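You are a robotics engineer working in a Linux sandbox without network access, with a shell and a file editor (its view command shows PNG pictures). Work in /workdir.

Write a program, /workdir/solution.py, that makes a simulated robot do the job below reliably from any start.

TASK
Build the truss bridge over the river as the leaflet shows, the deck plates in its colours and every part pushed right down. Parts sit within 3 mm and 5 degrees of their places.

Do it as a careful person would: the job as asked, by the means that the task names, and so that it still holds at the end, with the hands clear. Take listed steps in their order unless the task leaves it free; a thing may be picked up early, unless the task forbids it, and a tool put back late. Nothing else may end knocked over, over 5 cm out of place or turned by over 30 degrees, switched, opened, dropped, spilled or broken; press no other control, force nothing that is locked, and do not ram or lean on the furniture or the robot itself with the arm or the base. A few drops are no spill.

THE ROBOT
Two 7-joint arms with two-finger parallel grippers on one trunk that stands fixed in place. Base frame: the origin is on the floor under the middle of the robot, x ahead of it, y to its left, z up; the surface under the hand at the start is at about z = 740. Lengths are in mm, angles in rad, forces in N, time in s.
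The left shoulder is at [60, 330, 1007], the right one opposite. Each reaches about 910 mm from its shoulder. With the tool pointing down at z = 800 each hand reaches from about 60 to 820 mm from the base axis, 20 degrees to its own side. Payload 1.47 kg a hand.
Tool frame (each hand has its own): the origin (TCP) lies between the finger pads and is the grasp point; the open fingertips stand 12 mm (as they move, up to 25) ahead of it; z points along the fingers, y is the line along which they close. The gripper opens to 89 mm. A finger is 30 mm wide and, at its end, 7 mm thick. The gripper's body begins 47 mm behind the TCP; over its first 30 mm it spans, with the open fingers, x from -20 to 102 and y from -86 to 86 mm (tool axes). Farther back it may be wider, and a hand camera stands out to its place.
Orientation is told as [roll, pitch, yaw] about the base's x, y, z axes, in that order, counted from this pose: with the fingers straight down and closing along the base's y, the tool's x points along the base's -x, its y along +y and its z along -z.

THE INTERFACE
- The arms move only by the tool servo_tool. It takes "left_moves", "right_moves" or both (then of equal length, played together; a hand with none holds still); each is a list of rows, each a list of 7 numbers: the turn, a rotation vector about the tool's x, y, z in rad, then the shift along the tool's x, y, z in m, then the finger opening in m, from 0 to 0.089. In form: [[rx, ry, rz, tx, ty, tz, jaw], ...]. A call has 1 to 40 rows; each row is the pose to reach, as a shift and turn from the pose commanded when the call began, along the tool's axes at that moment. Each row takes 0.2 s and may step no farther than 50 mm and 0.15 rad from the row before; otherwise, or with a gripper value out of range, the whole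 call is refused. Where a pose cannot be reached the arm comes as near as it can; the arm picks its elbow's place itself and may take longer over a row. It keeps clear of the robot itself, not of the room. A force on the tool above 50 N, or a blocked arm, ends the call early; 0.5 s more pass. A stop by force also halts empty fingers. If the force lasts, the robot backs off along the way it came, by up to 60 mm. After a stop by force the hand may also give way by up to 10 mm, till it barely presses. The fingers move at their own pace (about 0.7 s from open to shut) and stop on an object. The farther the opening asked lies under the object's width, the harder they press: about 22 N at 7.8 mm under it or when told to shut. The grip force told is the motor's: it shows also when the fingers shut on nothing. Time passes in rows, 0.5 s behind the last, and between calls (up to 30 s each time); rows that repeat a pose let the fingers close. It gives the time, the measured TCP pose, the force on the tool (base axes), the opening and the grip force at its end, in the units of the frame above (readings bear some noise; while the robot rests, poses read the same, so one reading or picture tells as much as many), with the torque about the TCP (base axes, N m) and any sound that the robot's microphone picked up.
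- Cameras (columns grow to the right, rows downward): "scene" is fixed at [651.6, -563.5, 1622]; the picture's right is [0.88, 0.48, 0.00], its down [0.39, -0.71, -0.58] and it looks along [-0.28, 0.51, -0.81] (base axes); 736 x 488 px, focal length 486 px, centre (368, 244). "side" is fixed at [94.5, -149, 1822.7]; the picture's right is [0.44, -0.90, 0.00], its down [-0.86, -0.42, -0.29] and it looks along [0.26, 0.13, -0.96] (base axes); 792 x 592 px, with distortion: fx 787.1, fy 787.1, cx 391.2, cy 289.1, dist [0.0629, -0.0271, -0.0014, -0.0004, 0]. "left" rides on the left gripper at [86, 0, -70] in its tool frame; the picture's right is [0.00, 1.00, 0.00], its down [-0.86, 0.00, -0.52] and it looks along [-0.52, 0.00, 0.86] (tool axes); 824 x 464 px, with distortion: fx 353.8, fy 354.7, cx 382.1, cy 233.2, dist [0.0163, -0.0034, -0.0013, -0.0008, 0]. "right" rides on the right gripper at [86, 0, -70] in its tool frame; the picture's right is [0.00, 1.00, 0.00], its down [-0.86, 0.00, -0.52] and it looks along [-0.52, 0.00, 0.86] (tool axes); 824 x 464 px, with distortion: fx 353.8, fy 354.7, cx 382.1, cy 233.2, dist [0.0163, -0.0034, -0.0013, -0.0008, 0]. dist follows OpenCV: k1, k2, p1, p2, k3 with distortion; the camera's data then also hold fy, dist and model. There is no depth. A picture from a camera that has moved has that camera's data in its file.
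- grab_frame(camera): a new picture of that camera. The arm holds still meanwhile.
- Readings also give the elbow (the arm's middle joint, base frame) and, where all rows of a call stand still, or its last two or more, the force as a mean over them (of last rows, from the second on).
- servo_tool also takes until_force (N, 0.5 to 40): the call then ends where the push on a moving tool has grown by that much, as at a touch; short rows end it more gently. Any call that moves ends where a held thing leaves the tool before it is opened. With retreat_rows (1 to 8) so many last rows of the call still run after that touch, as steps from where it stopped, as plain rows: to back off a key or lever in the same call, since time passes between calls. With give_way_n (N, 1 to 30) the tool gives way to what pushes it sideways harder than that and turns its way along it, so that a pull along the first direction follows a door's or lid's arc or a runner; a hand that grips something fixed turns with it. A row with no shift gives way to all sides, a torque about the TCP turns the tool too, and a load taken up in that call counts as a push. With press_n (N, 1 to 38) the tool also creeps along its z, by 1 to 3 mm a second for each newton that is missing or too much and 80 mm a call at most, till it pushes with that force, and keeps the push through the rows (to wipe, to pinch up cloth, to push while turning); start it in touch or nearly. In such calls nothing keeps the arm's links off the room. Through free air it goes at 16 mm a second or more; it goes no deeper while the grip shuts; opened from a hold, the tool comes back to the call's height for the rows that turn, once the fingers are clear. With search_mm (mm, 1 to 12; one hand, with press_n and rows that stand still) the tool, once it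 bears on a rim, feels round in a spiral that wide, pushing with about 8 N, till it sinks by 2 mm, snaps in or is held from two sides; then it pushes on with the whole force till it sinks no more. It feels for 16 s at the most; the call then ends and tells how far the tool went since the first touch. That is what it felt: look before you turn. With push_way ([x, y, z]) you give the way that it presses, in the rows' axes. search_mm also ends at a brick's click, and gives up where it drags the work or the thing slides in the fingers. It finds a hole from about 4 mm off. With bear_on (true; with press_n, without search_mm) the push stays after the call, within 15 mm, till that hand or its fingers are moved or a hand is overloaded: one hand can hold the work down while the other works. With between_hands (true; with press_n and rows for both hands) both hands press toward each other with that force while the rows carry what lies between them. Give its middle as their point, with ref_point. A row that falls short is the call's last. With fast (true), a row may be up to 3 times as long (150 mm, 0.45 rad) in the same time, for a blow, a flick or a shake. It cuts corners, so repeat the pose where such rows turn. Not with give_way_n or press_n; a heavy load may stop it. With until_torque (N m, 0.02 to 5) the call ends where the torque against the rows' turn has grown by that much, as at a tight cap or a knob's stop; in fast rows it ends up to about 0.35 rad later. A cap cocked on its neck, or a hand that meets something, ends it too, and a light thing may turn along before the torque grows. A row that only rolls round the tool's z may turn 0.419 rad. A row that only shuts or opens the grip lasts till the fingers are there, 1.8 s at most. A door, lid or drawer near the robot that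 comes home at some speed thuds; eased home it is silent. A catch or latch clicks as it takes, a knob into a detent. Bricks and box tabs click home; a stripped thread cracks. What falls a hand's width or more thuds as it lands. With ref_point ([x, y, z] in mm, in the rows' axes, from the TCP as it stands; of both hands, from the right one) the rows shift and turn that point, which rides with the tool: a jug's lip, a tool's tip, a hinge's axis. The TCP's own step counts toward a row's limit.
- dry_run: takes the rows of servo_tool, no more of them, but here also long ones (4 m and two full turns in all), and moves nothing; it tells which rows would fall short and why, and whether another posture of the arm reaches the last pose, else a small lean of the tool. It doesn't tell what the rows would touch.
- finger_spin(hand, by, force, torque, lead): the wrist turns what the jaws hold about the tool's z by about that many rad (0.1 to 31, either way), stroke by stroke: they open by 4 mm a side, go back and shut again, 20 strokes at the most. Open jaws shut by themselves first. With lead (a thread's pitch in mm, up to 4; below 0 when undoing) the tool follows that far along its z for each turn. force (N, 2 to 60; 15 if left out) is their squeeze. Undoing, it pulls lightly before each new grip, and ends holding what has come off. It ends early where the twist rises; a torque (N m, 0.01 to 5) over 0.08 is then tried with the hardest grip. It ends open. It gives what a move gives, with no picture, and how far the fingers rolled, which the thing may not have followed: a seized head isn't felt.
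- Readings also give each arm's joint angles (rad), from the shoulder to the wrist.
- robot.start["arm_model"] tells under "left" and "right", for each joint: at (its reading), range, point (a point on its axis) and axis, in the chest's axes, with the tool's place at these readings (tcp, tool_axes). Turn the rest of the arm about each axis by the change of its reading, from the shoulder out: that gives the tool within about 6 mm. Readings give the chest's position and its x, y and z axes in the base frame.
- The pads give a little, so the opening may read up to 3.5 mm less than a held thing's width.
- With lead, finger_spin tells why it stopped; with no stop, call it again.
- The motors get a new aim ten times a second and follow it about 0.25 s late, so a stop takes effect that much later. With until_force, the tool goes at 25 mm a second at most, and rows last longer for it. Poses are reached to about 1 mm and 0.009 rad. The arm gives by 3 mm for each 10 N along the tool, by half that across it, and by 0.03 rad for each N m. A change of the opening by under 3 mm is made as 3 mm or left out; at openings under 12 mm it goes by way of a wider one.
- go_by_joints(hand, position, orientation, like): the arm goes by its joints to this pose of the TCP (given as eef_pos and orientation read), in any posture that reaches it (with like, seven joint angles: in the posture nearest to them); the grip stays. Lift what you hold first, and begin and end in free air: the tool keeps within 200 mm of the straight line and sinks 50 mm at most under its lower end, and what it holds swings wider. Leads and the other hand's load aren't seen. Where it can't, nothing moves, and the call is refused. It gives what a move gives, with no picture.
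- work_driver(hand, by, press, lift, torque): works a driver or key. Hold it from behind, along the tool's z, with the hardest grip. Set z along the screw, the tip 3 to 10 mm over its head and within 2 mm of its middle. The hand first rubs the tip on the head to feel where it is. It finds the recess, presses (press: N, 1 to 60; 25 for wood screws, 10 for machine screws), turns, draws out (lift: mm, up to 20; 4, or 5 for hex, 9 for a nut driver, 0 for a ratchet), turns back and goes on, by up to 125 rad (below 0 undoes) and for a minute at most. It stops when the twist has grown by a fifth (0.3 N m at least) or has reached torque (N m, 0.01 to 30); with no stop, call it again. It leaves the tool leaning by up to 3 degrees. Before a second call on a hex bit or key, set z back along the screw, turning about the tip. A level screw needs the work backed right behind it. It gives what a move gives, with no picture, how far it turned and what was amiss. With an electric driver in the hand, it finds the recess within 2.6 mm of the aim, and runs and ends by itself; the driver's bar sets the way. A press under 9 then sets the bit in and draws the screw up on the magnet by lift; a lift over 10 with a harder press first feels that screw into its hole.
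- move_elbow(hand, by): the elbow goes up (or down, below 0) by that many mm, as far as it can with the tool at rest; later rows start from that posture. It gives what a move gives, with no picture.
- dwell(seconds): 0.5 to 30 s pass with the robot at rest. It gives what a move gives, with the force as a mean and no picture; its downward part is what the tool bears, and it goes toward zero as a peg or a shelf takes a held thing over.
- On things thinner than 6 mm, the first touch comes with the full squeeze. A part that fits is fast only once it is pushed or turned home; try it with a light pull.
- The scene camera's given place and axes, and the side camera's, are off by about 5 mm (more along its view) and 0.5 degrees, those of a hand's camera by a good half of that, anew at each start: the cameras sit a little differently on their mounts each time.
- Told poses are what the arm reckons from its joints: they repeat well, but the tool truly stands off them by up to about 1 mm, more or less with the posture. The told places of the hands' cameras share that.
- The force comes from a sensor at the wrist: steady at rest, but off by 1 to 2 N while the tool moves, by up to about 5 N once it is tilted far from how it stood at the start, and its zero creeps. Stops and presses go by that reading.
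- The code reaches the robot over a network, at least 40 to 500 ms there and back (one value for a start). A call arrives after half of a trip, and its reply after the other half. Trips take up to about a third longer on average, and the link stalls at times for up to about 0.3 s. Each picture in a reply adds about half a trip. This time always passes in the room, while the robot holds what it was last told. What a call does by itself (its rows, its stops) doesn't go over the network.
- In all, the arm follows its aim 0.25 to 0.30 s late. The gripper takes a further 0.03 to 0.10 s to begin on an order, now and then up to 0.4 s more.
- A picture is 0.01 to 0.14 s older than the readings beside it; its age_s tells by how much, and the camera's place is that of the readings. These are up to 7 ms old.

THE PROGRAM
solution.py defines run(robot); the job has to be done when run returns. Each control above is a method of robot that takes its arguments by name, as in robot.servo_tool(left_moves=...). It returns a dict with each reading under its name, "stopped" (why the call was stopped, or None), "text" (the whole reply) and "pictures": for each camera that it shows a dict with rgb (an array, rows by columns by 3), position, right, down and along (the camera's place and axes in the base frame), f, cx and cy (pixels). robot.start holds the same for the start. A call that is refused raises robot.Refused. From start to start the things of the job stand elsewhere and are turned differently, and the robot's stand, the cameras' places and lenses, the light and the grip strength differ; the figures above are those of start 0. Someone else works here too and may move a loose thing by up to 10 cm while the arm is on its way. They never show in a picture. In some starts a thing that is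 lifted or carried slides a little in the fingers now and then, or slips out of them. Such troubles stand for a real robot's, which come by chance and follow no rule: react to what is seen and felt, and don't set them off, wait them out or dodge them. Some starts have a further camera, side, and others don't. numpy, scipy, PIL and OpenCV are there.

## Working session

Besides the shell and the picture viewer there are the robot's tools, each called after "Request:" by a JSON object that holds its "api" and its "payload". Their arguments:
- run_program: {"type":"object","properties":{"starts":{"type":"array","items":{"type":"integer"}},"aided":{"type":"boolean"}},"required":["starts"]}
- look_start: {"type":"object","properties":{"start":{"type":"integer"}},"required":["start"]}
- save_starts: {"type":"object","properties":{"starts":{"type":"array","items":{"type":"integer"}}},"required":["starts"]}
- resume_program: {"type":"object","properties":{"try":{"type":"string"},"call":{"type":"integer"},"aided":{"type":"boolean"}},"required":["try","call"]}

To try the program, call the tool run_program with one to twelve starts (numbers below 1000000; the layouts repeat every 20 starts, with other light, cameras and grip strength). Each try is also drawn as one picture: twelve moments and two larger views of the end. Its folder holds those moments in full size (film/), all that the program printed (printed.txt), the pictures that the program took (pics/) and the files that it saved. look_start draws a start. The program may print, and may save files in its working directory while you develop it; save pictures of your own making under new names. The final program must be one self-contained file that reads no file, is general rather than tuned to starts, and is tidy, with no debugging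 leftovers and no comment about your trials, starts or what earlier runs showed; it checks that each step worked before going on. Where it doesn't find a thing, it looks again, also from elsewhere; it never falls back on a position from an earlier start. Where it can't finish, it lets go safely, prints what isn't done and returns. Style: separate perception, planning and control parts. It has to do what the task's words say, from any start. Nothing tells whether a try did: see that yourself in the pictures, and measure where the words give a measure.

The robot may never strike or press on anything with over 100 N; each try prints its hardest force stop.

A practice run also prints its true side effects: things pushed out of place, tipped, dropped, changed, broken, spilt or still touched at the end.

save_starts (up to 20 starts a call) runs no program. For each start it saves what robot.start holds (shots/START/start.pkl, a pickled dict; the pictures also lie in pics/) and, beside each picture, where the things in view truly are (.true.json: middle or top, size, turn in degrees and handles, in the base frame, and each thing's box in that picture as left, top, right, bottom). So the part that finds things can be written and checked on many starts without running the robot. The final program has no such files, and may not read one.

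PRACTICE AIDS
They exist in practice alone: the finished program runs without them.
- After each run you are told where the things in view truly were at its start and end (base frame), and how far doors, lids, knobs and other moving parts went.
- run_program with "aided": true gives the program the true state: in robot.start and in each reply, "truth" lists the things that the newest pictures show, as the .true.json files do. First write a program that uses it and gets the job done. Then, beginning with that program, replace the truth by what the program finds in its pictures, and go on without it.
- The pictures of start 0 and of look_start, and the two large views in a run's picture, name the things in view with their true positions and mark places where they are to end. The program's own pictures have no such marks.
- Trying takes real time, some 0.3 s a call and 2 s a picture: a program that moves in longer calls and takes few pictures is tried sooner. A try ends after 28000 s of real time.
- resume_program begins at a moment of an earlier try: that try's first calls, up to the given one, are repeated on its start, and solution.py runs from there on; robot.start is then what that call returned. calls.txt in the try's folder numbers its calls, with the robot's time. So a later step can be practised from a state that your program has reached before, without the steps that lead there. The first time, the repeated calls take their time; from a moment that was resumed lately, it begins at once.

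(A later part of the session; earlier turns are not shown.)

```bash
cd /workdir && cat dev/e_plan.py
```

```text
# ----------------------------------------------------------------------------
# Planning: the order of building, grasps and routes
# ----------------------------------------------------------------------------

STANDOFF = 80.0


class Place:
    """Where a part goes. It sits by two points of its own on the places under it."""

    def __init__(self, shape, tint, position, yaw, seats):
        self.shape, self.tint, self.seats = shape, tint, seats
        self.nominal = pose(position, rot(EZ * yaw))
        self.part = None

    @property
    def name(self):
        kind = f"{self.tint} plate" if self.shape is PLATE else self.shape.name
        return f"the {kind} at ({self.nominal[0, 3]:.0f}, {self.nominal[1, 3]:.0f}) on the base"

    @property
    def supports(self):
        return list(dict.fromkeys(under for under, _ in self.seats))

    def goal(self):
        """The part's pose on the supports as they were last seen."""
        own = np.array([point for _, point in self.seats], float)
        found = np.array([apply(under.part.frame @ inverse(under.nominal) @ self.nominal, point)
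                          for under, point in self.seats])
        yaws = [np.arctan2(*(points[1] - points[0])[1::-1]) for points in (own, found)]
        axes = rot(EZ * (yaws[1] - yaws[0]))
        return pose(found.mean(0) - axes @ own.mean(0), axes)

    def turned_like(self, frame):
        """A part fits both ways round: gives the half turn, or none, that relates a pose to the goal."""
        return pose(axes=rot(EZ * np.pi * (frame[:3, 0] @ self.goal()[:3, 0] < 0)))

    def seats_well(self, frame, rise=2.5):
        """Whether a part at that pose is in its place and right down.

        Pegs and slots leave a part that is right down no room to be off sideways by a little.
        """
        errors = np.array([apply(frame @ self.turned_like(frame), point) - apply(self.goal(), point)
                           for _, point in self.seats])
        return np.abs(errors).max() < 5.5 and errors[:, 2].max() < rise and frame[2, 2] > np.cos(0.08)


def building_steps(base, tints):
    """The leaflet's steps in their order; each is a list of places."""
    ground, crosswise = Place(BASE, None, (0, 0, 0), 0, []), np.pi / 2
    ground.part = base
    piers = [Place(PIER, "wood", (x, 0, 27), crosswise, [(ground, (a, 0, -20)) for a in (-25, 25)])
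             for x in PIER_PLACES]
    girder = Place(GIRDER, "wood", (0, 0, 52), 0,
                   [(pier, (x, 0, -5)) for pier, x in zip(piers, PIER_PLACES)])
    plates = [Place(PLATE, tint, (x, 0, 62), 0, [(girder, (0, y, -5)) for y in (-14, 14)])
              for x, tint in zip(PLATE_PLACES, tints)]
    trusses = [Place(TRUSS, "wood", (0, y, 84.5), 0,
                     [(pier, (x, 0, -37.5)) for pier, x in zip(piers, PIER_PLACES)])
               for y in TRUSS_PLACES]
    ties = [Place(TIE, "wood", (x, 0, 124), crosswise,
                  [(truss, (y, 0, -2)) for truss, y in zip(trusses, TRUSS_PLACES)])
            for x in TIE_PLACES]
    return [piers, [girder], plates[2:4], plates[1::3], plates[::5], trusses[:1], trusses[1:],
            ties[::2], ties[1:2]]


class Grasp:
    """A way to hold a part. `hold` is the tool's pose in the part's frame."""

    def __init__(self, hold, width, cost):
        self.hold, self.width, self.cost = hold, width, cost


def pad_contact(shape, tip):
    """Where pads whose tips are at that pose would meet a part: its width between them,
    its middle, the area touched and the centre of that area. None if they do not grip."""
    points = apply(tip, grid(np.arange(-17, 17.1, 2), [0], np.arange(1, -36, -2)))
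    inside = (np.abs(apply(inverse(tip), points)[:, 0]) < 15.5) & (apply(inverse(tip), points)[:, 2] < 0)
    solids, across = shape.solids, tip[:3, 1]
    local = (points - solids.frames[:, None, :3, 3]) @ solids.frames[:, :3, :3]
    own_across = np.abs(across @ solids.frames[:, :3, :3])
    met = ((np.abs(local) < solids.halves[:, None]) | (own_across[:, None] > 0.9)).all(2)
    faces, areas = [], []
    for side in (-1, 1):
        extent = side * solids.frames[:, :3, 3] @ across + (own_across * solids.halves).sum(1)
        heights = np.where(met, extent[:, None], -np.inf).max(0)
        faces.append(heights.max())
        areas.append(inside & (heights > heights.max() - 0.3))
    both = areas[0] & areas[1]
    if both.sum() * 4 < 80:
        return None
    return sum(faces), (faces[1] - faces[0]) / 2, both.sum() * 4, points[both].mean(0)


@functools.cache
def grasps(shape, up):
    """The grasps of a part that has that face up, the surest first."""
    up, found = np.array(up), []
    thickness = shape.size @ np.abs(up)
    for across in np.vstack([np.eye(3), -np.eye(3)]):
        if abs(across @ up) > 0.5 or shape.size @ np.abs(across) > 76:
            continue
        side = np.cross(across, up)
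        length = min(shape.size @ np.abs(side), 130)
        for pitch, offset, share in itertools.product(
                np.radians(np.arange(-60, 61, 15)),
                (0, -0.15, 0.15, -0.25, 0.25, -0.35, 0.35, -0.42, 0.42), (1, 0.8, 0.62, 0.45, 0.3)):
            corner = 15 * abs(np.sin(pitch))
            depth = share * min(thickness - 1.5, 19 + corner)
            approach = -np.cos(pitch) * up - np.sin(pitch) * side
            tip = pose(offset * length * side + (thickness / 2 - depth + corner) * up,
                       np.array([np.cross(across, approach), across, approach]).T)
            contact = pad_contact(shape, tip)
            if contact:
                width, middle, area, centre = contact
                hold = nudged(tip, [0, middle, -finger_reach(width - 2), 0, 0, 0])
                lever = abs(centre @ side) * (0.04 if shape is not TIE else 0.02)
                found.append(Grasp(hold, width, 2 * abs(pitch) + lever + 300 / area + 2 * (1 - share)))
    return sorted(found, key=lambda grasp: grasp.cost)


class Move:
    """One carry of a part, to its place in the bridge or to a spot on the board."""

    def __init__(self, hand, part, grasp, jaw, target, release, place):
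        self.hand, self.part, self.grasp, self.jaw = hand, part, grasp, jaw
        self.target, self.release, self.place = target, release, place
        self.pick, self.width, self.origin = part.frame @ grasp.hold, grasp.width, part.frame


class Drag:
    """A slide of a flat part under the shut fingertips, to where it can be grasped."""

    def __init__(self, hand, part, pick, shift):
        self.hand, self.part, self.pick, self.shift = hand, part, pick, shift
        self.jaw, self.width, self.origin = 0.0, 0.0, part.frame


def backed(tool, distance):
    return shifted(tool, -distance * tool[:3, 2])


class Planner:
    OUTSKIRTS = mirrored((505, 900, -185, 600, -18, 4), (560, 900, -185, 600, -18, 100))
    SPOTS = np.vstack([grid(range(200, 351, 25), range(-90, 151, 30), [0]),
                       grid((420, 460), range(-60, 181, 40), [0]), grid((0, 50, 100), [-95], [0])])

    def __init__(self, bench, chains):
        self.bench, self.chains = bench, chains
        self.outskirts = self.OUTSKIRTS.moved(bench.site)
        self.failed = []

    def hands_for(self, position):
        """The hands that may work at a position, the nearer first."""
        left = position[1] - self.bench.site[1, 3] * 0.7
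        hands = HANDS if left > 0 else HANDS[::-1]
        return hands if abs(left) < 130 else hands[:1]

    def reach_cost(self, hand, tool):
        chain = self.chains[hand]
        joints = chain.posture(tool)
        if joints is None or chain.leeway(joints) < 0 or \
                chain.forearm(joints).clearance(self.bench.leaflet) < 15:
            return np.inf
        return 2 * max(0, 0.2 - chain.leeway(joints))

    def tool_cost(self, hand, tool, width, spares, obstacles):
        """What speaks against closing or opening the fingers at a pose, and the opening for it."""
        if tool[2, 2] > -0.45 or abs(tool[2, 1]) > 0.45 or \
                fingers(width).moved(tool).clearance(obstacles, 1) < 0.3:
            return np.inf, None
        options = []
        for rank, spare in enumerate(spares):
            shape = gripper(width + spare)
            swept = sum((shape.moved(backed(tool, back)) for back in (20, 45, STANDOFF)), shape.moved(tool))
            if swept.clearance(obstacles, 1) > 0.3:
                tight = shape.grown([2.5, 2.5, 0]).moved(tool).clearance(obstacles, 1) < 0
                options.append((0.5 * rank + 1.2 * tight + (swept.clearance(self.outskirts, 1) < 0),
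                                width + spare))
                if not tight:
                    break
        if not options:
            return np.inf, None
        cost, jaw = min(options)
        cost += 2 * sum(gap(tool, other)[0] < 10 and gap(tool, other)[1] < 0.2 for other in self.failed)
        lift = np.clip(self.bench.table + 130 - tool[2, 3], 40, 90) * EZ
        stops = [tool, shifted(tool, lift), backed(tool, STANDOFF)]
        if tool[2, 2] > -0.95:
            stops.append(shifted(stops[2], lift / 2))
        return cost + 2 * max(self.reach_cost(hand, stop) for stop in stops), jaw

    def direct(self, part, place, limit):
        """The best single carry of a part into its place, if one costs less than the limit."""
        obstacles, goal = self.bench.obstacles(part), place.goal()
        goals = [goal, nudged(goal, [0, 0, 0, 0, 0, np.pi])]
        if part.shape is PLATE and part.frame[2, 2] < 0:
            part.frame = part.frame @ HALF_TURN
        lowest, best = limit, None
        for rank, hand in enumerate(self.hands_for(part.frame[:3, 3])):
            for grasp in grasps(part.shape, tuple(upper_face(part.frame))):
                if grasp.cost >= lowest:
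                    break
                cost = grasp.cost + 0.5 * rank + 2 * np.arccos(np.clip(-grasp.hold[2, 2], -1, 1)) ** 2
                if cost >= lowest:
                    continue
                ends = [(*self.tool_cost(hand, goal @ grasp.hold, grasp.width, (12, 7), obstacles), goal)
                        for goal in goals]
                end_cost, release, goal = min(ends, key=lambda end: end[0])
                if cost + end_cost >= lowest:
                    continue
                start_cost, jaw = self.tool_cost(hand, part.frame @ grasp.hold, grasp.width,
                                                 (18, 9), obstacles)
                if cost + end_cost + start_cost < lowest:
                    lowest = cost + end_cost + start_cost
                    best = Move(hand, part, grasp, jaw, goal, release, place)
        return best

    def free_poses(self, hand, part, up):
        """Poses on the board with that face up and room around them, the roomiest first."""
        side, standing, found = -self.chains[hand].side, self.bench.standing(part), []
        for spot, yaw in itertools.product(self.SPOTS * [side, 1, 1], np.arange(4) * np.pi / 4):
            frame = self.bench.site @ pose(spot + 40 * EZ, rot(EZ * yaw) @ align(up, EZ))
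            frame = self.bench.laid_flat(part.shape, frame)
            room = part.shape.solids[0].moved(frame).clearance(standing + self.bench.grounds[2], 45)
            if room > 14 and np.abs(self.bench.slope(part.shape, frame)).max() < 0.01:
                found.append((room - 0.03 * np.hypot(abs(spot[0]) - 230, spot[1]), frame))
        found.sort(key=lambda item: -item[0])
        return [frame @ pose(axes=rot(up * turn)) for _, frame in found for turn in (0, np.pi)]

    def set_down(self, hand, grasp, poses, obstacles):
        """The carries with one grasp that end in one of some poses."""
        for target in poses:
            cost, release = self.tool_cost(hand, target @ grasp.hold, grasp.width, (20,), obstacles)
            if cost < 1.5:
                yield target, release

    def leads_on(self, part, frame, suits):
        before, part.frame = part.frame, frame
        suited = suits(part)
        part.frame = before
        return suited

    def dragged(self, part, suits):
        """A drag after which `suits` holds, or None."""
        top = part.solids[0].corners()[0, :, 2].max()
        if top - part.solids.corners()[..., 2].min() > 20:
            return None
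        obstacles, middle = self.bench.obstacles(part), part.frame[:3, 3]
        hand, touches = self.hands_for(middle)[0], []
        for lean, swing, turn in itertools.product((0.3, 0.55, -0.3), (0, -0.6, 0.6), (0, np.pi)):
            heading = self.chains[hand].bearing(middle) + swing
            tool = pose(middle, rot(EZ * heading) @ rot(-EY * lean) @ tool_axes(turn))
            corners = fingers(0).moved(tool).corners().reshape(-1, 3)
            tip = corners[corners[:, 2] < corners[:, 2].min() + 0.5].mean(0)
            touches.append(shifted(tool, [*middle[:2], top] - tip))
        touches = sorted(((self.tool_cost(hand, tool, 0, (4,), obstacles)[0], tool) for tool in touches),
                         key=lambda touch: touch[0])
        for shift in np.vstack([45 * spokes(8), 90 * spokes(8)]) @ self.bench.site[:3, :3].T:
            rooms = [part.solids.moved(pose(share * shift + 2 * EZ)).clearance(obstacles, 1)
                     for share in np.linspace(0, 1, 7)]
            if min(rooms) < min(rooms[0], 1) - 0.5:
                continue
            usable = [tool for cost, tool in touches[:4] if np.isfinite(
                cost + self.tool_cost(hand, shifted(tool, shift), 0, (4,), obstacles)[0])]
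            if usable and self.leads_on(part, shifted(part.frame, shift), suits):
                return Drag(hand, part, usable[0], shift)
        return None

    def carrying_grasps(self, hand, part, ups, obstacles):
        """The best few grasps with which a part can be set down with one of some faces up."""
        up, options, usable = upper_face(part.frame), [], []
        for grasp, new_up in itertools.product(grasps(part.shape, tuple(up)), ups):
            lean = np.arccos(np.clip(-grasp.hold[:3, 2] @ new_up, -1, 1))
            if lean < 1.1 and abs(grasp.hold[:3, 1] @ new_up) < 0.5:
                options.append((grasp.cost + 4 * lean ** 2 * (new_up @ up < 0.5), grasp, new_up))
        for cost, grasp, new_up in sorted(options, key=lambda option: option[0]):
            if len(usable) >= 6 and cost > usable[5][0]:
                break
            lowest = (gripper(grasp.width).moved(grasp.hold).corners() @ new_up).min()
            room = lowest - (part.shape.solids.corners() @ new_up).min()
            if room > 1:
                extra, jaw = self.tool_cost(hand, part.frame @ grasp.hold, grasp.width, (18, 9), obstacles)
                if np.isfinite(extra):
                    usable.append((cost + extra + (room < 2.5), grasp, new_up, jaw))
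                    usable.sort(key=lambda option: option[0])
        return [option[1:] for option in usable[:6]]

    def staged(self, part, ups, suits):
        """A carry to a free spot, with one of some faces up, after which `suits` holds."""
        obstacles = self.bench.obstacles(part)
        for hand in self.hands_for(part.frame[:3, 3]):
            free = {tuple(up): self.free_poses(hand, part, up)[:120] for up in ups}
            for grasp, up, jaw in self.carrying_grasps(hand, part, ups, obstacles):
                ends = self.set_down(hand, grasp, free[tuple(up)], obstacles)
                for target, release in itertools.islice(ends, 4):
                    if self.leads_on(part, target, suits):
                        return Move(hand, part, grasp, jaw, target, release, None)
        return None

    def towards(self, part, place):
        """The carry into its place, or one that tips a lying part on towards upright."""
        move, up = self.direct(part, place, 4.5), upper_face(part.frame)
        if move is None and part.shape in (PIER, TIE) and up[2] < 0.5:
            move = self.staged(part, [EZ] if up[0] else [EX, -EX], lambda part: self.towards(part, place))
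        return move

    def by_carrying(self, part, place):
        return (self.towards(part, place)
                or self.staged(part, [upper_face(part.frame)], lambda part: self.towards(part, place))
                or self.direct(part, place, 9))

    def making_room(self, part, suits):
        """A move of a loose neighbour after which `suits` holds, or None."""
        for other in self.bench.loose():
            if other is not part and other.solids.clearance(part.solids, 70) < 70 and \
                    self.leads_on(other, shifted(other.frame, -1000 * EZ), suits):
                move = self.staged(other, [upper_face(other.frame)], suits) or self.dragged(other, suits)
                if move:
                    return move
        return None

    def plan(self, part, place):
        """The next thing to do to bring a part into its place, or None."""
        def suits(_):
            return self.by_carrying(part, place)

        return suits(part) or self.making_room(part, suits) or self.dragged(part, suits)

    def revise(self, move):
        """Adapts a move to the part's newly measured pose; tells whether it is still good."""
        distance, angle = gap(move.origin, move.part.frame)
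        move.pick, move.origin = move.part.frame @ inverse(move.origin) @ move.pick, move.part.frame
        cost, _ = self.tool_cost(move.hand, move.pick, move.width, (move.jaw - move.width,),
                                 self.bench.obstacles(move.part))
        return distance < 10 and angle < 0.2 and np.isfinite(cost)

    def lookouts(self, hand, target, distance, turn):
        """Tool poses from which the hand's camera sees a point: from above and from two sides."""
        chain, obstacles, found = self.chains[hand], self.bench.obstacles(), []
        for pitches in ((0.45, 0.2), (0, 0.2, 0.45), (0, 0.2, 0.45)):
            for pitch, yaw in itertools.product(pitches, np.array([3, 2, 6, 1, 5, 7, 4]) * np.pi / 4):
                yaw = chain.bearing(target) + chain.side * (yaw + turn)
                axes = tool_axes(yaw, pitch)
                eye = target - distance * axes @ CAMERA_SIGHT
                tool = pose(eye - axes @ CAMERA_SEAT, axes)
                if all(abs(wrap(yaw - other)) > 1.2 for other, _ in found) and \
                        gripper(89).moved(tool).clearance(obstacles) > 25 and \
                        not self.bench.leaflet.hide(target[None], eye)[0] and \
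                        np.isfinite(self.reach_cost(hand, tool)):
                    found.append((yaw, tool))
                    break
        return [tool for _, tool in sorted(found, key=lambda item: chain.side * item[0])]

    def aside(self, hand, tool, opening):
        """A pose beside the given one for a second picture, or None."""
        obstacles, ways = self.bench.obstacles(), (70 * tool[:3, 1], -70 * tool[:3, 1])
        for way, rise in itertools.product(sorted(ways, key=lambda way: way[0]), (10, 40)):
            poses = [shifted(tool, share * (way + rise * EZ)) for share in (0.3, 0.6, 1)]
            if all(gripper(opening).moved(stop).clearance(obstacles) > 12 for stop in poses) and \
                    np.isfinite(self.reach_cost(hand, poses[-1])):
                return poses[-1]
        return None

    def route(self, hand, start, joints, goal, load, obstacles):
        """Poses to pass on the way to a goal: up, across and down. `load` rides on the tool."""
        chain, options = self.chains[hand], []

        def room(first, stops):
            poses = [first] + chain.path(first, joints, stops, 20, 0.15)
            return min(load.moved(tool).clearance(obstacles, 15) for tool in poses), poses

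        def raised(tool, height):
            return shifted(tool, EZ * max(0, height - load.moved(tool).corners()[..., 2].min()))

        for height, bulge in itertools.product(self.bench.table + np.arange(85, 300, 25), (0, 70, -70, 140)):
            ends = raised(start, height), raised(goal, height)
            across, poses = room(ends[0], ends[1:])
            stops = [*ends, goal]
            if bulge:
                stops.insert(1, shifted(poses[len(poses) // 2], -bulge * self.bench.site[:3, 1]))
                across, poses = room(ends[0], stops[1:3])
            if across < 3 or not all(chain.reaches(tool) for tool in poses[4::4] + poses[-1:]):
                continue
            if all(room(low, [high])[0] > min(3, room(low, [low])[0] - 1)
                   for low, high in zip((start, goal), ends)):
                if across >= 15:
                    return stops
                options.append((across, stops))
        return max(options, key=lambda option: option[0])[1] if options else None
```

```bash
cd /workdir && cat dev/r_bench.py dev/q_find.py
```

```text
class Part:
    def __init__(self, shape, tint, frame):
        self.shape, self.tint, self.frame = shape, tint, frame
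        self.seated = False

    @property
    def solids(self):
        return self.shape.solids.moved(self.frame)


def mirrored(*spans):
    return Solids.spanning(*[(side * x0, side * x1, *rest) for x0, x1, *rest in spans
                             for side in (-1, 1)])


class Bench:
    """What is known of the workplace.

    The site frame lies in the middle of the base, with x along the bridge and y away
    from the robot.
    """

    GROUNDS = Solids.spanning((-800, 800, -185, 800, -60, -18), (-380, 380, -130, 180, -18, -7),
                              (-160, 160, -55, 55, -7, 7))
    FITTINGS = mirrored(
        (142, 166, 56, 64, -7, 2), (142, 166, -64, -56, -7, 2),
        (161, 168, 38, 64, -7, 2), (161, 168, -64, -38, -7, 2),
        (217, 227, 64.5, 135.5, -7, 4), (242, 252, 64.5, 135.5, -7, 4),
        (217, 252, 64.5, 74, -7, 4), (217, 252, 126, 135.5, -7, 4),
        (87, 123, 92, 98.5, -7, 6), (87, 123, 107.5, 148.5, -7, 6), (87, 123, 157.5, 164, -7, 6))
    LEAFLET = Solids(pose(axes=PLAN_ON_LEAFLET[:3, :3]) @ pose((0, 153, -3)), (212, 155, 4)) + \
        Solids.spanning((-212, 212, 50, 195, 0, 90), (-212, 212, 100, 195, 90, 175),
                        (-212, 212, 150, 195, 175, 265))
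    RACK = [pose((0, y, 43.5)) for y in (103, 153)]
    ENOUGH = 0.53

    def __init__(self, site):
        self.site = site
        self.grounds = self.GROUNDS.moved(site)
        self.fittings = self.FITTINGS.moved(site)
        self.leaflet = Solids()
        self.slots = {k: (TRUSS, site @ slot) for k, slot in enumerate(self.RACK)}
        self.parts = [Part(shape, "wood", frame) for shape, frame in self.slots.values()]
        self.refuted = []

    @property
    def table(self):
        return self.site[2, 3] - 18

    def standing(self, *left_out):
        """Everything that stands on the table, board and base, but for some parts."""
        return sum((part.solids for part in self.parts if part not in left_out),
                   self.fittings + self.leaflet)

    def obstacles(self, *left_out):
        return self.grounds + self.standing(*left_out)

    def floors(self):
        """The level surfaces on which a loose part may lie, the lowest first."""
        decks = [part.solids[0].grown([0, 2, 9]) for part in self.parts
                 if part.seated and part.shape is GIRDER]
        return sum(decks, self.grounds)

    def ground(self, view, pixels, height):
        """The points that the pixels show at a height over a floor; NaN out of the work area."""
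        floors = self.floors()
        points = view.on_level(pixels, self.table + height)
        for level in floors.frames[1:, 2, 3] + floors.halves[1:, 2]:
            higher = view.on_level(pixels, level + height)
            above = floors.height(higher) > level - 1
            points[above] = higher[above]
        local = apply(inverse(self.site), points)
        points[(np.abs(local[:, :2] - [0, 100]) > [600, 320]).any(1)] = np.nan
        return points

    def slot_at(self, shape, frame):
        """The slot, in the rack or in the bridge, in which a part at that pose about stands."""
        return next((slot for kind, slot in self.slots.values() if kind is shape
                     and (np.abs(frame[:3, 3] - slot[:3, 3]) < [7, 7, 15]).all()
                     and frame[2, 2] > 0.95 and abs(frame[:3, 0] @ slot[:3, 0]) > 0.98), None)

    def laid_flat(self, shape, frame):
        """The nearest pose in which a part lies on one of its faces, or sits in its slot."""
        up, floors, slot = upper_face(frame), self.floors(), self.slot_at(shape, frame)
        floors = floors[floors.frames[:, 2, 3] < max(frame[2, 3], self.table)]
        level = max(floors.height(frame[None, :3, 3])[0], self.table)
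        height = level - (shape.solids.corners() @ up).min() if slot is None else slot[2, 3]
        return pose([*frame[:2, 3], height], align(frame[:3, :3] @ up, EZ) @ frame[:3, :3])

    def slope(self, shape, frame):
        """The tilt (a rotation vector) that the ground under a part would give it."""
        points = apply(frame, grid(*[np.linspace(-0.5, 0.5, 7)] * 3) * (shape.size + 4))
        heights = np.maximum((self.grounds + self.fittings).height(points), self.table)
        terms = np.c_[points[:, :2] - frame[:2, 3], np.ones(len(points))]
        rise_x, rise_y, _ = np.linalg.lstsq(terms, heights, rcond=None)[0]
        return np.array([rise_y, -rise_x, 0])

    def locate(self, views, part, reach):
        """Fits a loose part, lying flat if the pictures allow it; gives its credit and pose."""
        shape, blockers, obstacles = part.shape, self.standing(part), self.obstacles(part)
        reaches = (reach, reach * 2 // 3, 4, 3, 2, 2)

        def trial(start, spread, bonus, sunk):
            frame = fit(views, shape, start, spread, reaches, blockers, part.tint)
            slotted = self.slot_at(shape, frame) is not None
            room = 0 if slotted else shape.solids.moved(frame).clearance(obstacles)
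            if not -sunk < room < 7:
                return 0.0, frame
            bonus += 0.02 * (frame[2, 2] > 0.7) - 0.02 * max(0, abs(room) - 2)
            return credit(views, shape, part.tint, frame, blockers) + bonus, frame

        flat, free = [5, 5, 0.05, 1e-4, 1e-4, 0.2], [5, 5, 3, 0.15, 0.15, 0.2]
        laid = self.laid_flat(shape, part.frame)
        trials = [trial(laid, flat, 0.04 if self.slot_at(shape, laid) is None else 0.08, 2.5)]
        slope = self.slope(shape, laid)
        if trials[0][0] < 0.7 or np.abs(slope).max() > 0.01:
            trials.append(trial(part.frame, free, 0, 9))
        if np.abs(slope).max() > 0.05:
            for gain in (0.8, 1.6):
                leaning = pose(laid[:3, 3], rot(gain * slope) @ laid[:3, :3])
                leaning[2, 3] -= min(0, shape.solids.moved(leaning).clearance(self.grounds))
                trials.append(trial(leaning, free, 0, 9))
        return max(trials, key=lambda item: item[0])

    def candidates(self, views, shape, tint, thorough):
        """The parts of one kind that the pictures may show, with their credits."""
        ignored = self.leaflet if thorough else self.standing() + self.grounds[2]
        rough = [item for view in views for item in
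                 scan(view, SKETCHES[shape], tint, stances(shape), self.ground, ignored)]
        rough += [(1.0, slot) for kind, slot in self.slots.values()
                  if kind is shape and showing(views, slot)
                  and all(gap(part.frame, slot)[0] > 10 for part in self.parts)]
        tried, found = [], []
        for score, frame in sorted(rough, key=lambda item: -item[0]):
            if score < 0.6 or len(tried) == (24 if thorough else 12):
                break
            if any(np.abs(frame[:3, 3] - other[:3, 3]).max() < 6 and
                   np.abs(np.diag(frame[:3, :3].T @ other[:3, :3])).min() > 0.95 for other in tried):
                continue
            tried.append(frame)
            for start in (frame, frame @ HALF_TURN) if shape in (PIER, TIE) else (frame,):
                part = Part(shape, tint, start)
                worth, part.frame = self.locate(showing(views, start) or views, part, 7)
                doubts = sum(shape is other.shape and gap(part.frame, other.frame)[0] < 8
                             for other in self.refuted)
                found.append((worth - 0.05 * doubts, part))
        return sorted(found, key=lambda item: -item[0])

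    def loose(self):
        return [part for part in self.parts if not part.seated]

    def forget(self, part):
        self.parts.remove(part)
        self.refuted.append(part)

    def confirm(self, views, part, reach):
        """Refits a loose part, also in the poses that look alike; tells whether it shows."""
        before, trials = part.frame, []
        for other in [pose(), *LOOKALIKES.get(part.shape, [])]:
            part.frame = before @ other
            trials.append(self.locate(views, part, reach))
        worth, frame = max(trials, key=lambda item: item[0])
        part.frame = frame if worth > self.ENOUGH else before
        return worth > self.ENOUGH

    def follow(self, views, part, spread, axes, starts, enough):
        """Refits a part that need not lie flat, from several poses; tells whether it shows."""
        blockers, trials = self.standing(part), []
        for start in starts:
            frame = fit(views, part.shape, start, spread, (12, 8, 6, 5, 4, 3, 2), blockers, part.tint, axes)
            trials.append((credit(views, part.shape, part.tint, frame, blockers), frame))
        worth, frame = max(trials, key=lambda item: item[0])
        part.frame = frame if worth > enough else part.frame
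        return worth > enough

    def follow_in_hand(self, views, part, tool):
        """Refits a part between the fingers, where it may have slid down or pivoted."""
        pivots = [tool @ pose(axes=rot(EY * angle)) @ inverse(tool) for angle in (0, -0.04, 0.04, -0.12, 0.12)]
        starts = [shifted(pivot @ part.frame, -slide * EZ) for pivot in pivots for slide in (0, 5, 10)]
        return self.follow(views, part, [2.5, 0.4, 4, 0.01, 0.06, 0.01], tool[:3, :3], starts, 0.45)

    def follow_released(self, views, part):
        """Refits a part that was let go in its place, where it may stand too high."""
        starts = [shifted(part.frame, rise * EZ) for rise in (0, 6)]
        return self.follow(views, part, [2, 2, 3, 0.04, 0.04, 0.04], np.eye(3), starts, 0.45)

    def follow_seated(self, views, part, height):
        """Refits a part of the bridge, which has a little play at its known height."""
        level = pose([*part.frame[:2, 3], self.site[2, 3] + height],
                     align(part.frame[:3, 2], EZ) @ part.frame[:3, :3])
        part.frame = fit(views, part.shape, level, [1.2, 1.2, 0.6, 0.002, 0.002, 0.015], (5, 3, 2, 2),
                         self.standing(part), part.tint)

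    def in_full_view(self, views, part):
        points = apply(part.frame, grid(*[(-0.4, 0.4)] * 2, [0.4]) * part.shape.size)
        others = self.standing(part)
        return [view for view in views
                if (view.shows(points) & ~others.hide(points, view.eye)).mean() > 0.7]

    def refresh(self, views, part):
        """Refits the loose parts around one, which may be in the fingers' way."""
        for other in self.loose():
            if other is not part and other.solids.clearance(part.solids, 45) < 45:
                seeing = self.in_full_view(views, other)
                if seeing:
                    worth, frame = self.locate(seeing, other, 9)
                    other.frame = frame if worth > self.ENOUGH else other.frame

    def update(self, views, kit, thorough=False):
        """Forgets the loose parts that have gone and looks for all that are missing."""
        for part in self.loose():
            seeing = self.in_full_view(views, part)
            if seeing and not self.confirm(seeing, part, 7):
                self.parts.remove(part)
        for shape, tint in dict.fromkeys(kit):
            missing = kit.count((shape, tint)) - sum(
                part.shape is shape and part.tint == tint for part in self.parts)
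            if missing <= 0:
                continue
            for worth, part in self.candidates(views, shape, tint, thorough):
                free = self.slot_at(shape, part.frame) is not None or part.solids.clearance(self.standing()) > -5
                if missing and worth > self.ENOUGH and free and \
                        all(gap(part.frame, other.frame)[0] > 10 for other in self.parts):
                    self.parts.append(part)
                    missing -= 1


# ----------------------------------------------------------------------------
# Perception: finding things
# ----------------------------------------------------------------------------

class Sketch:
    """The coarse look of a thing: the edges of its main box and spots of known tint.

    The first spot is the anchor from which a search starts.
    """

    def __init__(self, size, spots=None):
        self.shape = Shape("sketch", size, sum(size) / 18)
        self.shape.box((0, 0, 0), size)
        self.step = 14 / np.linalg.norm(size)
        steps = [np.linspace(-1, 1, 1 + 2 * int(np.ceil(side / max(size) * 2))) * (side / 2 - 4)
                 for side in size]
        inner = np.array(sorted(itertools.product(*steps), key=np.linalg.norm))
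        self.spots = spots or {None: inner}

    def tints(self, tint):
        return [name or tint for name in self.spots]

    def probes(self, view, frame):
        """What to look for at a pose: groups of pixels, each with its layer and its weight.

        Layers 0 to 7 are edges by direction, 8 is the lack of the first tint, and the
        tints follow.
        """
        pixels, normal, _, outline = edge_normals(view, *self.shape.edges(frame, view.eye))
        groups = [(pixels, np.round(np.arctan2(normal[:, 1], normal[:, 0]) * 8 / np.pi) % 8, 0.45),
                  ((pixels + 6 * normal)[outline], 8, 0.2)]
        return groups + [(view.project(apply(frame, spots)), 9 + k, 0.35 / len(self.spots))
                         for k, spots in enumerate(self.spots.values())]


def edge_layers(view):
    """For eight directions: how clearly an edge of that direction runs near each pixel."""
    scaled = np.sqrt(view.tone * 128)
    right, down = (cv2.Sobel(scaled, -1, *order, scale=0.25) for order in ((1, 0), (0, 1)))
    xx, xy, yy = ((a * b).sum(2) for a, b in ((right, right), (right, down), (down, down)))
    layers = []
    for angle in np.arange(8) * np.pi / 4:
        power = np.maximum((xx - yy) * np.cos(angle) + 2 * xy * np.sin(angle) - 0.5 * (xx + yy), 0)
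        clear = (power / (power + 40)).astype(np.float32)
        layers.append(cv2.GaussianBlur(cv2.dilate(clear, np.ones((3, 3))), (0, 0), 1.5))
    return layers


def scan(view, sketch, tint, stances, ground, ignored=Solids()):
    """Rough poses at which a picture may show a thing, the likeliest first.

    A stance is a list of attitudes with the height of the anchor over the ground.
    """
    masks = [view.mask(name) for name in sketch.tints(tint)]
    layers = np.array(edge_layers(view) + [1 - masks[0]] + masks)
    layers[:, view.covered(view.blockers)] = 0.45
    border = 300
    layers = np.pad(layers, ((0, 0), (border, border), (border, border)), constant_values=0.35)
    strides = np.array([1, layers.shape[2]])
    seeds = (cv2.blur(masks[0], (5, 5)) > 0.6) & ~view.covered(view.blockers + ignored)
    seeds = 2 * np.argwhere(seeds[::2, ::2])[:, ::-1]
    if not len(seeds):
        return []
    anchor = next(iter(sketch.spots.values()))[0]
    found = []
    for attitudes, height in stances:
        places = ground(view, seeds, height)
        usable = np.isfinite(places[:, 2])
        pixels, places = seeds[usable], places[usable]
        tiles = pixels // 64 @ [1, 64]
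        scores, turns = np.zeros(len(pixels)), np.zeros(len(pixels), int)
        for tile in np.unique(tiles):
            members = np.nonzero(tiles == tile)[0]
            middle = places[members].mean(0)
            starts = (pixels[members] + border) @ strides
            results = np.zeros((len(attitudes), len(members)))
            for result, axes in zip(results, attitudes):
                for probes, layer, weight in sketch.probes(view, pose(middle - axes @ anchor, axes)):
                    offsets = np.clip(np.round(probes - view.project(middle)), -border, border)
                    offsets = (offsets @ strides + layer * layers[0].size).astype(int)
                    result += weight * layers.take(starts[:, None] + offsets).mean(1)
            scores[members], turns[members] = results.max(0), results.argmax(0)
        for _ in range(5):
            if not scores.any():
                break
            best = scores.argmax()
            axes = attitudes[turns[best]]
            found.append((scores[best], pose(places[best] - axes @ anchor, axes)))
            scores[np.linalg.norm(places - places[best], axis=1) < 18] = 0
    return sorted(found, key=lambda item: -item[0])


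SKETCHES = {shape: Sketch(shape.size) for shape in (PIER, GIRDER, PLATE, TIE)}
SKETCHES[BASE] = Sketch(BASE.size, {"blue": grid((0, -35, 35, -70, 70), (0, -40, 40), [7]),
                                    "green": grid((-145, -125, -90, 90, 125, 145), (-40, 40), [7])})
SKETCHES[PLAN] = Sketch(PLAN.size, {"green": grid((86, -86, 55, -55), (0, -28, 28), [0])[:8],
                                    "blue": grid((-35, -12, 12, 35), (-28, 28), [0])})
SKETCHES[TRUSS] = Sketch(TRUSS.size, {"green": grid((16, -16, 48, -48, 80, -80, 112, -112), [0], [0]),
                                      "wood": grid(range(-90, 91, 30), [0], (-33, 33))})
RESTS = {PIER: (EZ, EY, EX), GIRDER: (EZ,), PLATE: (EZ,), TRUSS: (EY,), TIE: (EZ, EY, EX)}
HALF_TURN = pose(axes=rot(EX * np.pi))
LOOKALIKES = {PIER: [HALF_TURN], TIE: [pose(axes=rot(EX * k * np.pi / 2)) for k in (1, 2, 3)],
              GIRDER: [pose((x, 0, 0)) for x in np.arange(-7, 8) * 44 / 3 if x]}


def stances(shape):
    """The ways in which a loose part may lie, for `scan`."""
    yaws = np.arange(0, 2 * np.pi if shape is TRUSS else np.pi, SKETCHES[shape].step)
    return [([rot(EZ * yaw) @ align(up, EZ) for yaw in yaws],
             (shape.solids.corners() @ up).max()) for up in RESTS[shape]]


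def credit(views, shape, tint, frame, blockers=Solids()):
    """How well (0 to 1) the pictures bear out a thing at a pose, by its edges and its tints."""
    sketch, tinted = SKETCHES[shape], [np.zeros(0)]
    spots = apply(frame, np.concatenate(list(sketch.spots.values())))
    for view in views:
        pixels = view.project(spots[view.shows(spots) & ~blockers.hide(spots, view.eye)])
        if len(pixels):
            shares = np.max([sample(view.mask(name), pixels) for name in sketch.tints(tint)], 0)
            tinted.append(shares[sample(view.tone, pixels)[:, 1] < 245])
    tinted = np.concatenate(tinted)
    agreeing = (tinted.sum() + 0.5) / (len(tinted) + 0.5)
    return support(views, shape, frame, blockers) * (0.4 + 0.6 * agreeing)


def showing(views, frame):
    """The views that show the middle of a thing."""
    return [view for view in views if view.shows(frame[None, :3, 3], 10)[0]]


def find_flat_thing(views, shape, attitudes, height):
    """The pose of the base or of the leaflet's plan, or None if no view shows it."""
    rough = [(score, frame, view) for view in views for score, frame in
             scan(view, SKETCHES[shape], None, [(attitudes, height)],
                  lambda view, pixels, height: view.on_level(pixels, TABLE_HEIGHT + height))]
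    if not rough:
        return None
    score, frame, view = max(rough, key=lambda item: item[0])
    return fit([view], shape, frame, [8, 8, 1, 0.003, 0.003, 0.1], (9, 6, 4, 2)) if score > 0.72 else None


def find_base(views):
    attitudes = [rot(EZ * yaw) for yaw in np.arange(-np.pi, 0, SKETCHES[BASE].step)]
    return find_flat_thing(views, BASE, attitudes, BOARD_THICKNESS + BASE.size[2])


def find_plan(views, site):
    attitudes = [site[:3, :3] @ rot(EZ * yaw) @ PLAN_ON_LEAFLET[:3, :3]
                 for yaw in np.arange(-0.6, 0.61, 0.06)]
    return find_flat_thing(views, PLAN, attitudes, PLAN_ON_LEAFLET[2, 3])


def read_plan(views, frame):
    """The tints of the deck plates in the leaflet's plan, or None if one is not clear."""
    tints = []
    for x in PLATE_PLACES:
        points = apply(frame, PLAN_SCALE * grid(x + np.arange(-16, 17, 4), range(-18, 19, 6), [0]))
        seen = [(view, points[view.shows(points)]) for view in views]
        seen = [(view, view.project(shown)) for view, shown in seen if len(shown) > 30]
        shares = [max((sample(view.mask(tint), pixels).mean() for view, pixels in seen), default=0)
                  for tint in PLATE_TINTS]
        if max(shares) < 0.35:
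            return None
        tints.append(PLATE_TINTS[np.argmax(shares)])
    return tints


def board_cast(views, site):
    """A camera's colour cast, from the grey board on both sides of the base."""
    points = apply(site, grid([*range(-370, -170, 8), *range(174, 374, 8)], range(-120, 175, 8), [-7]))
    return np.median(np.concatenate([sample(view.chroma, view.project(points))[view.shows(points)]
                                     for view in views]), 0)
```

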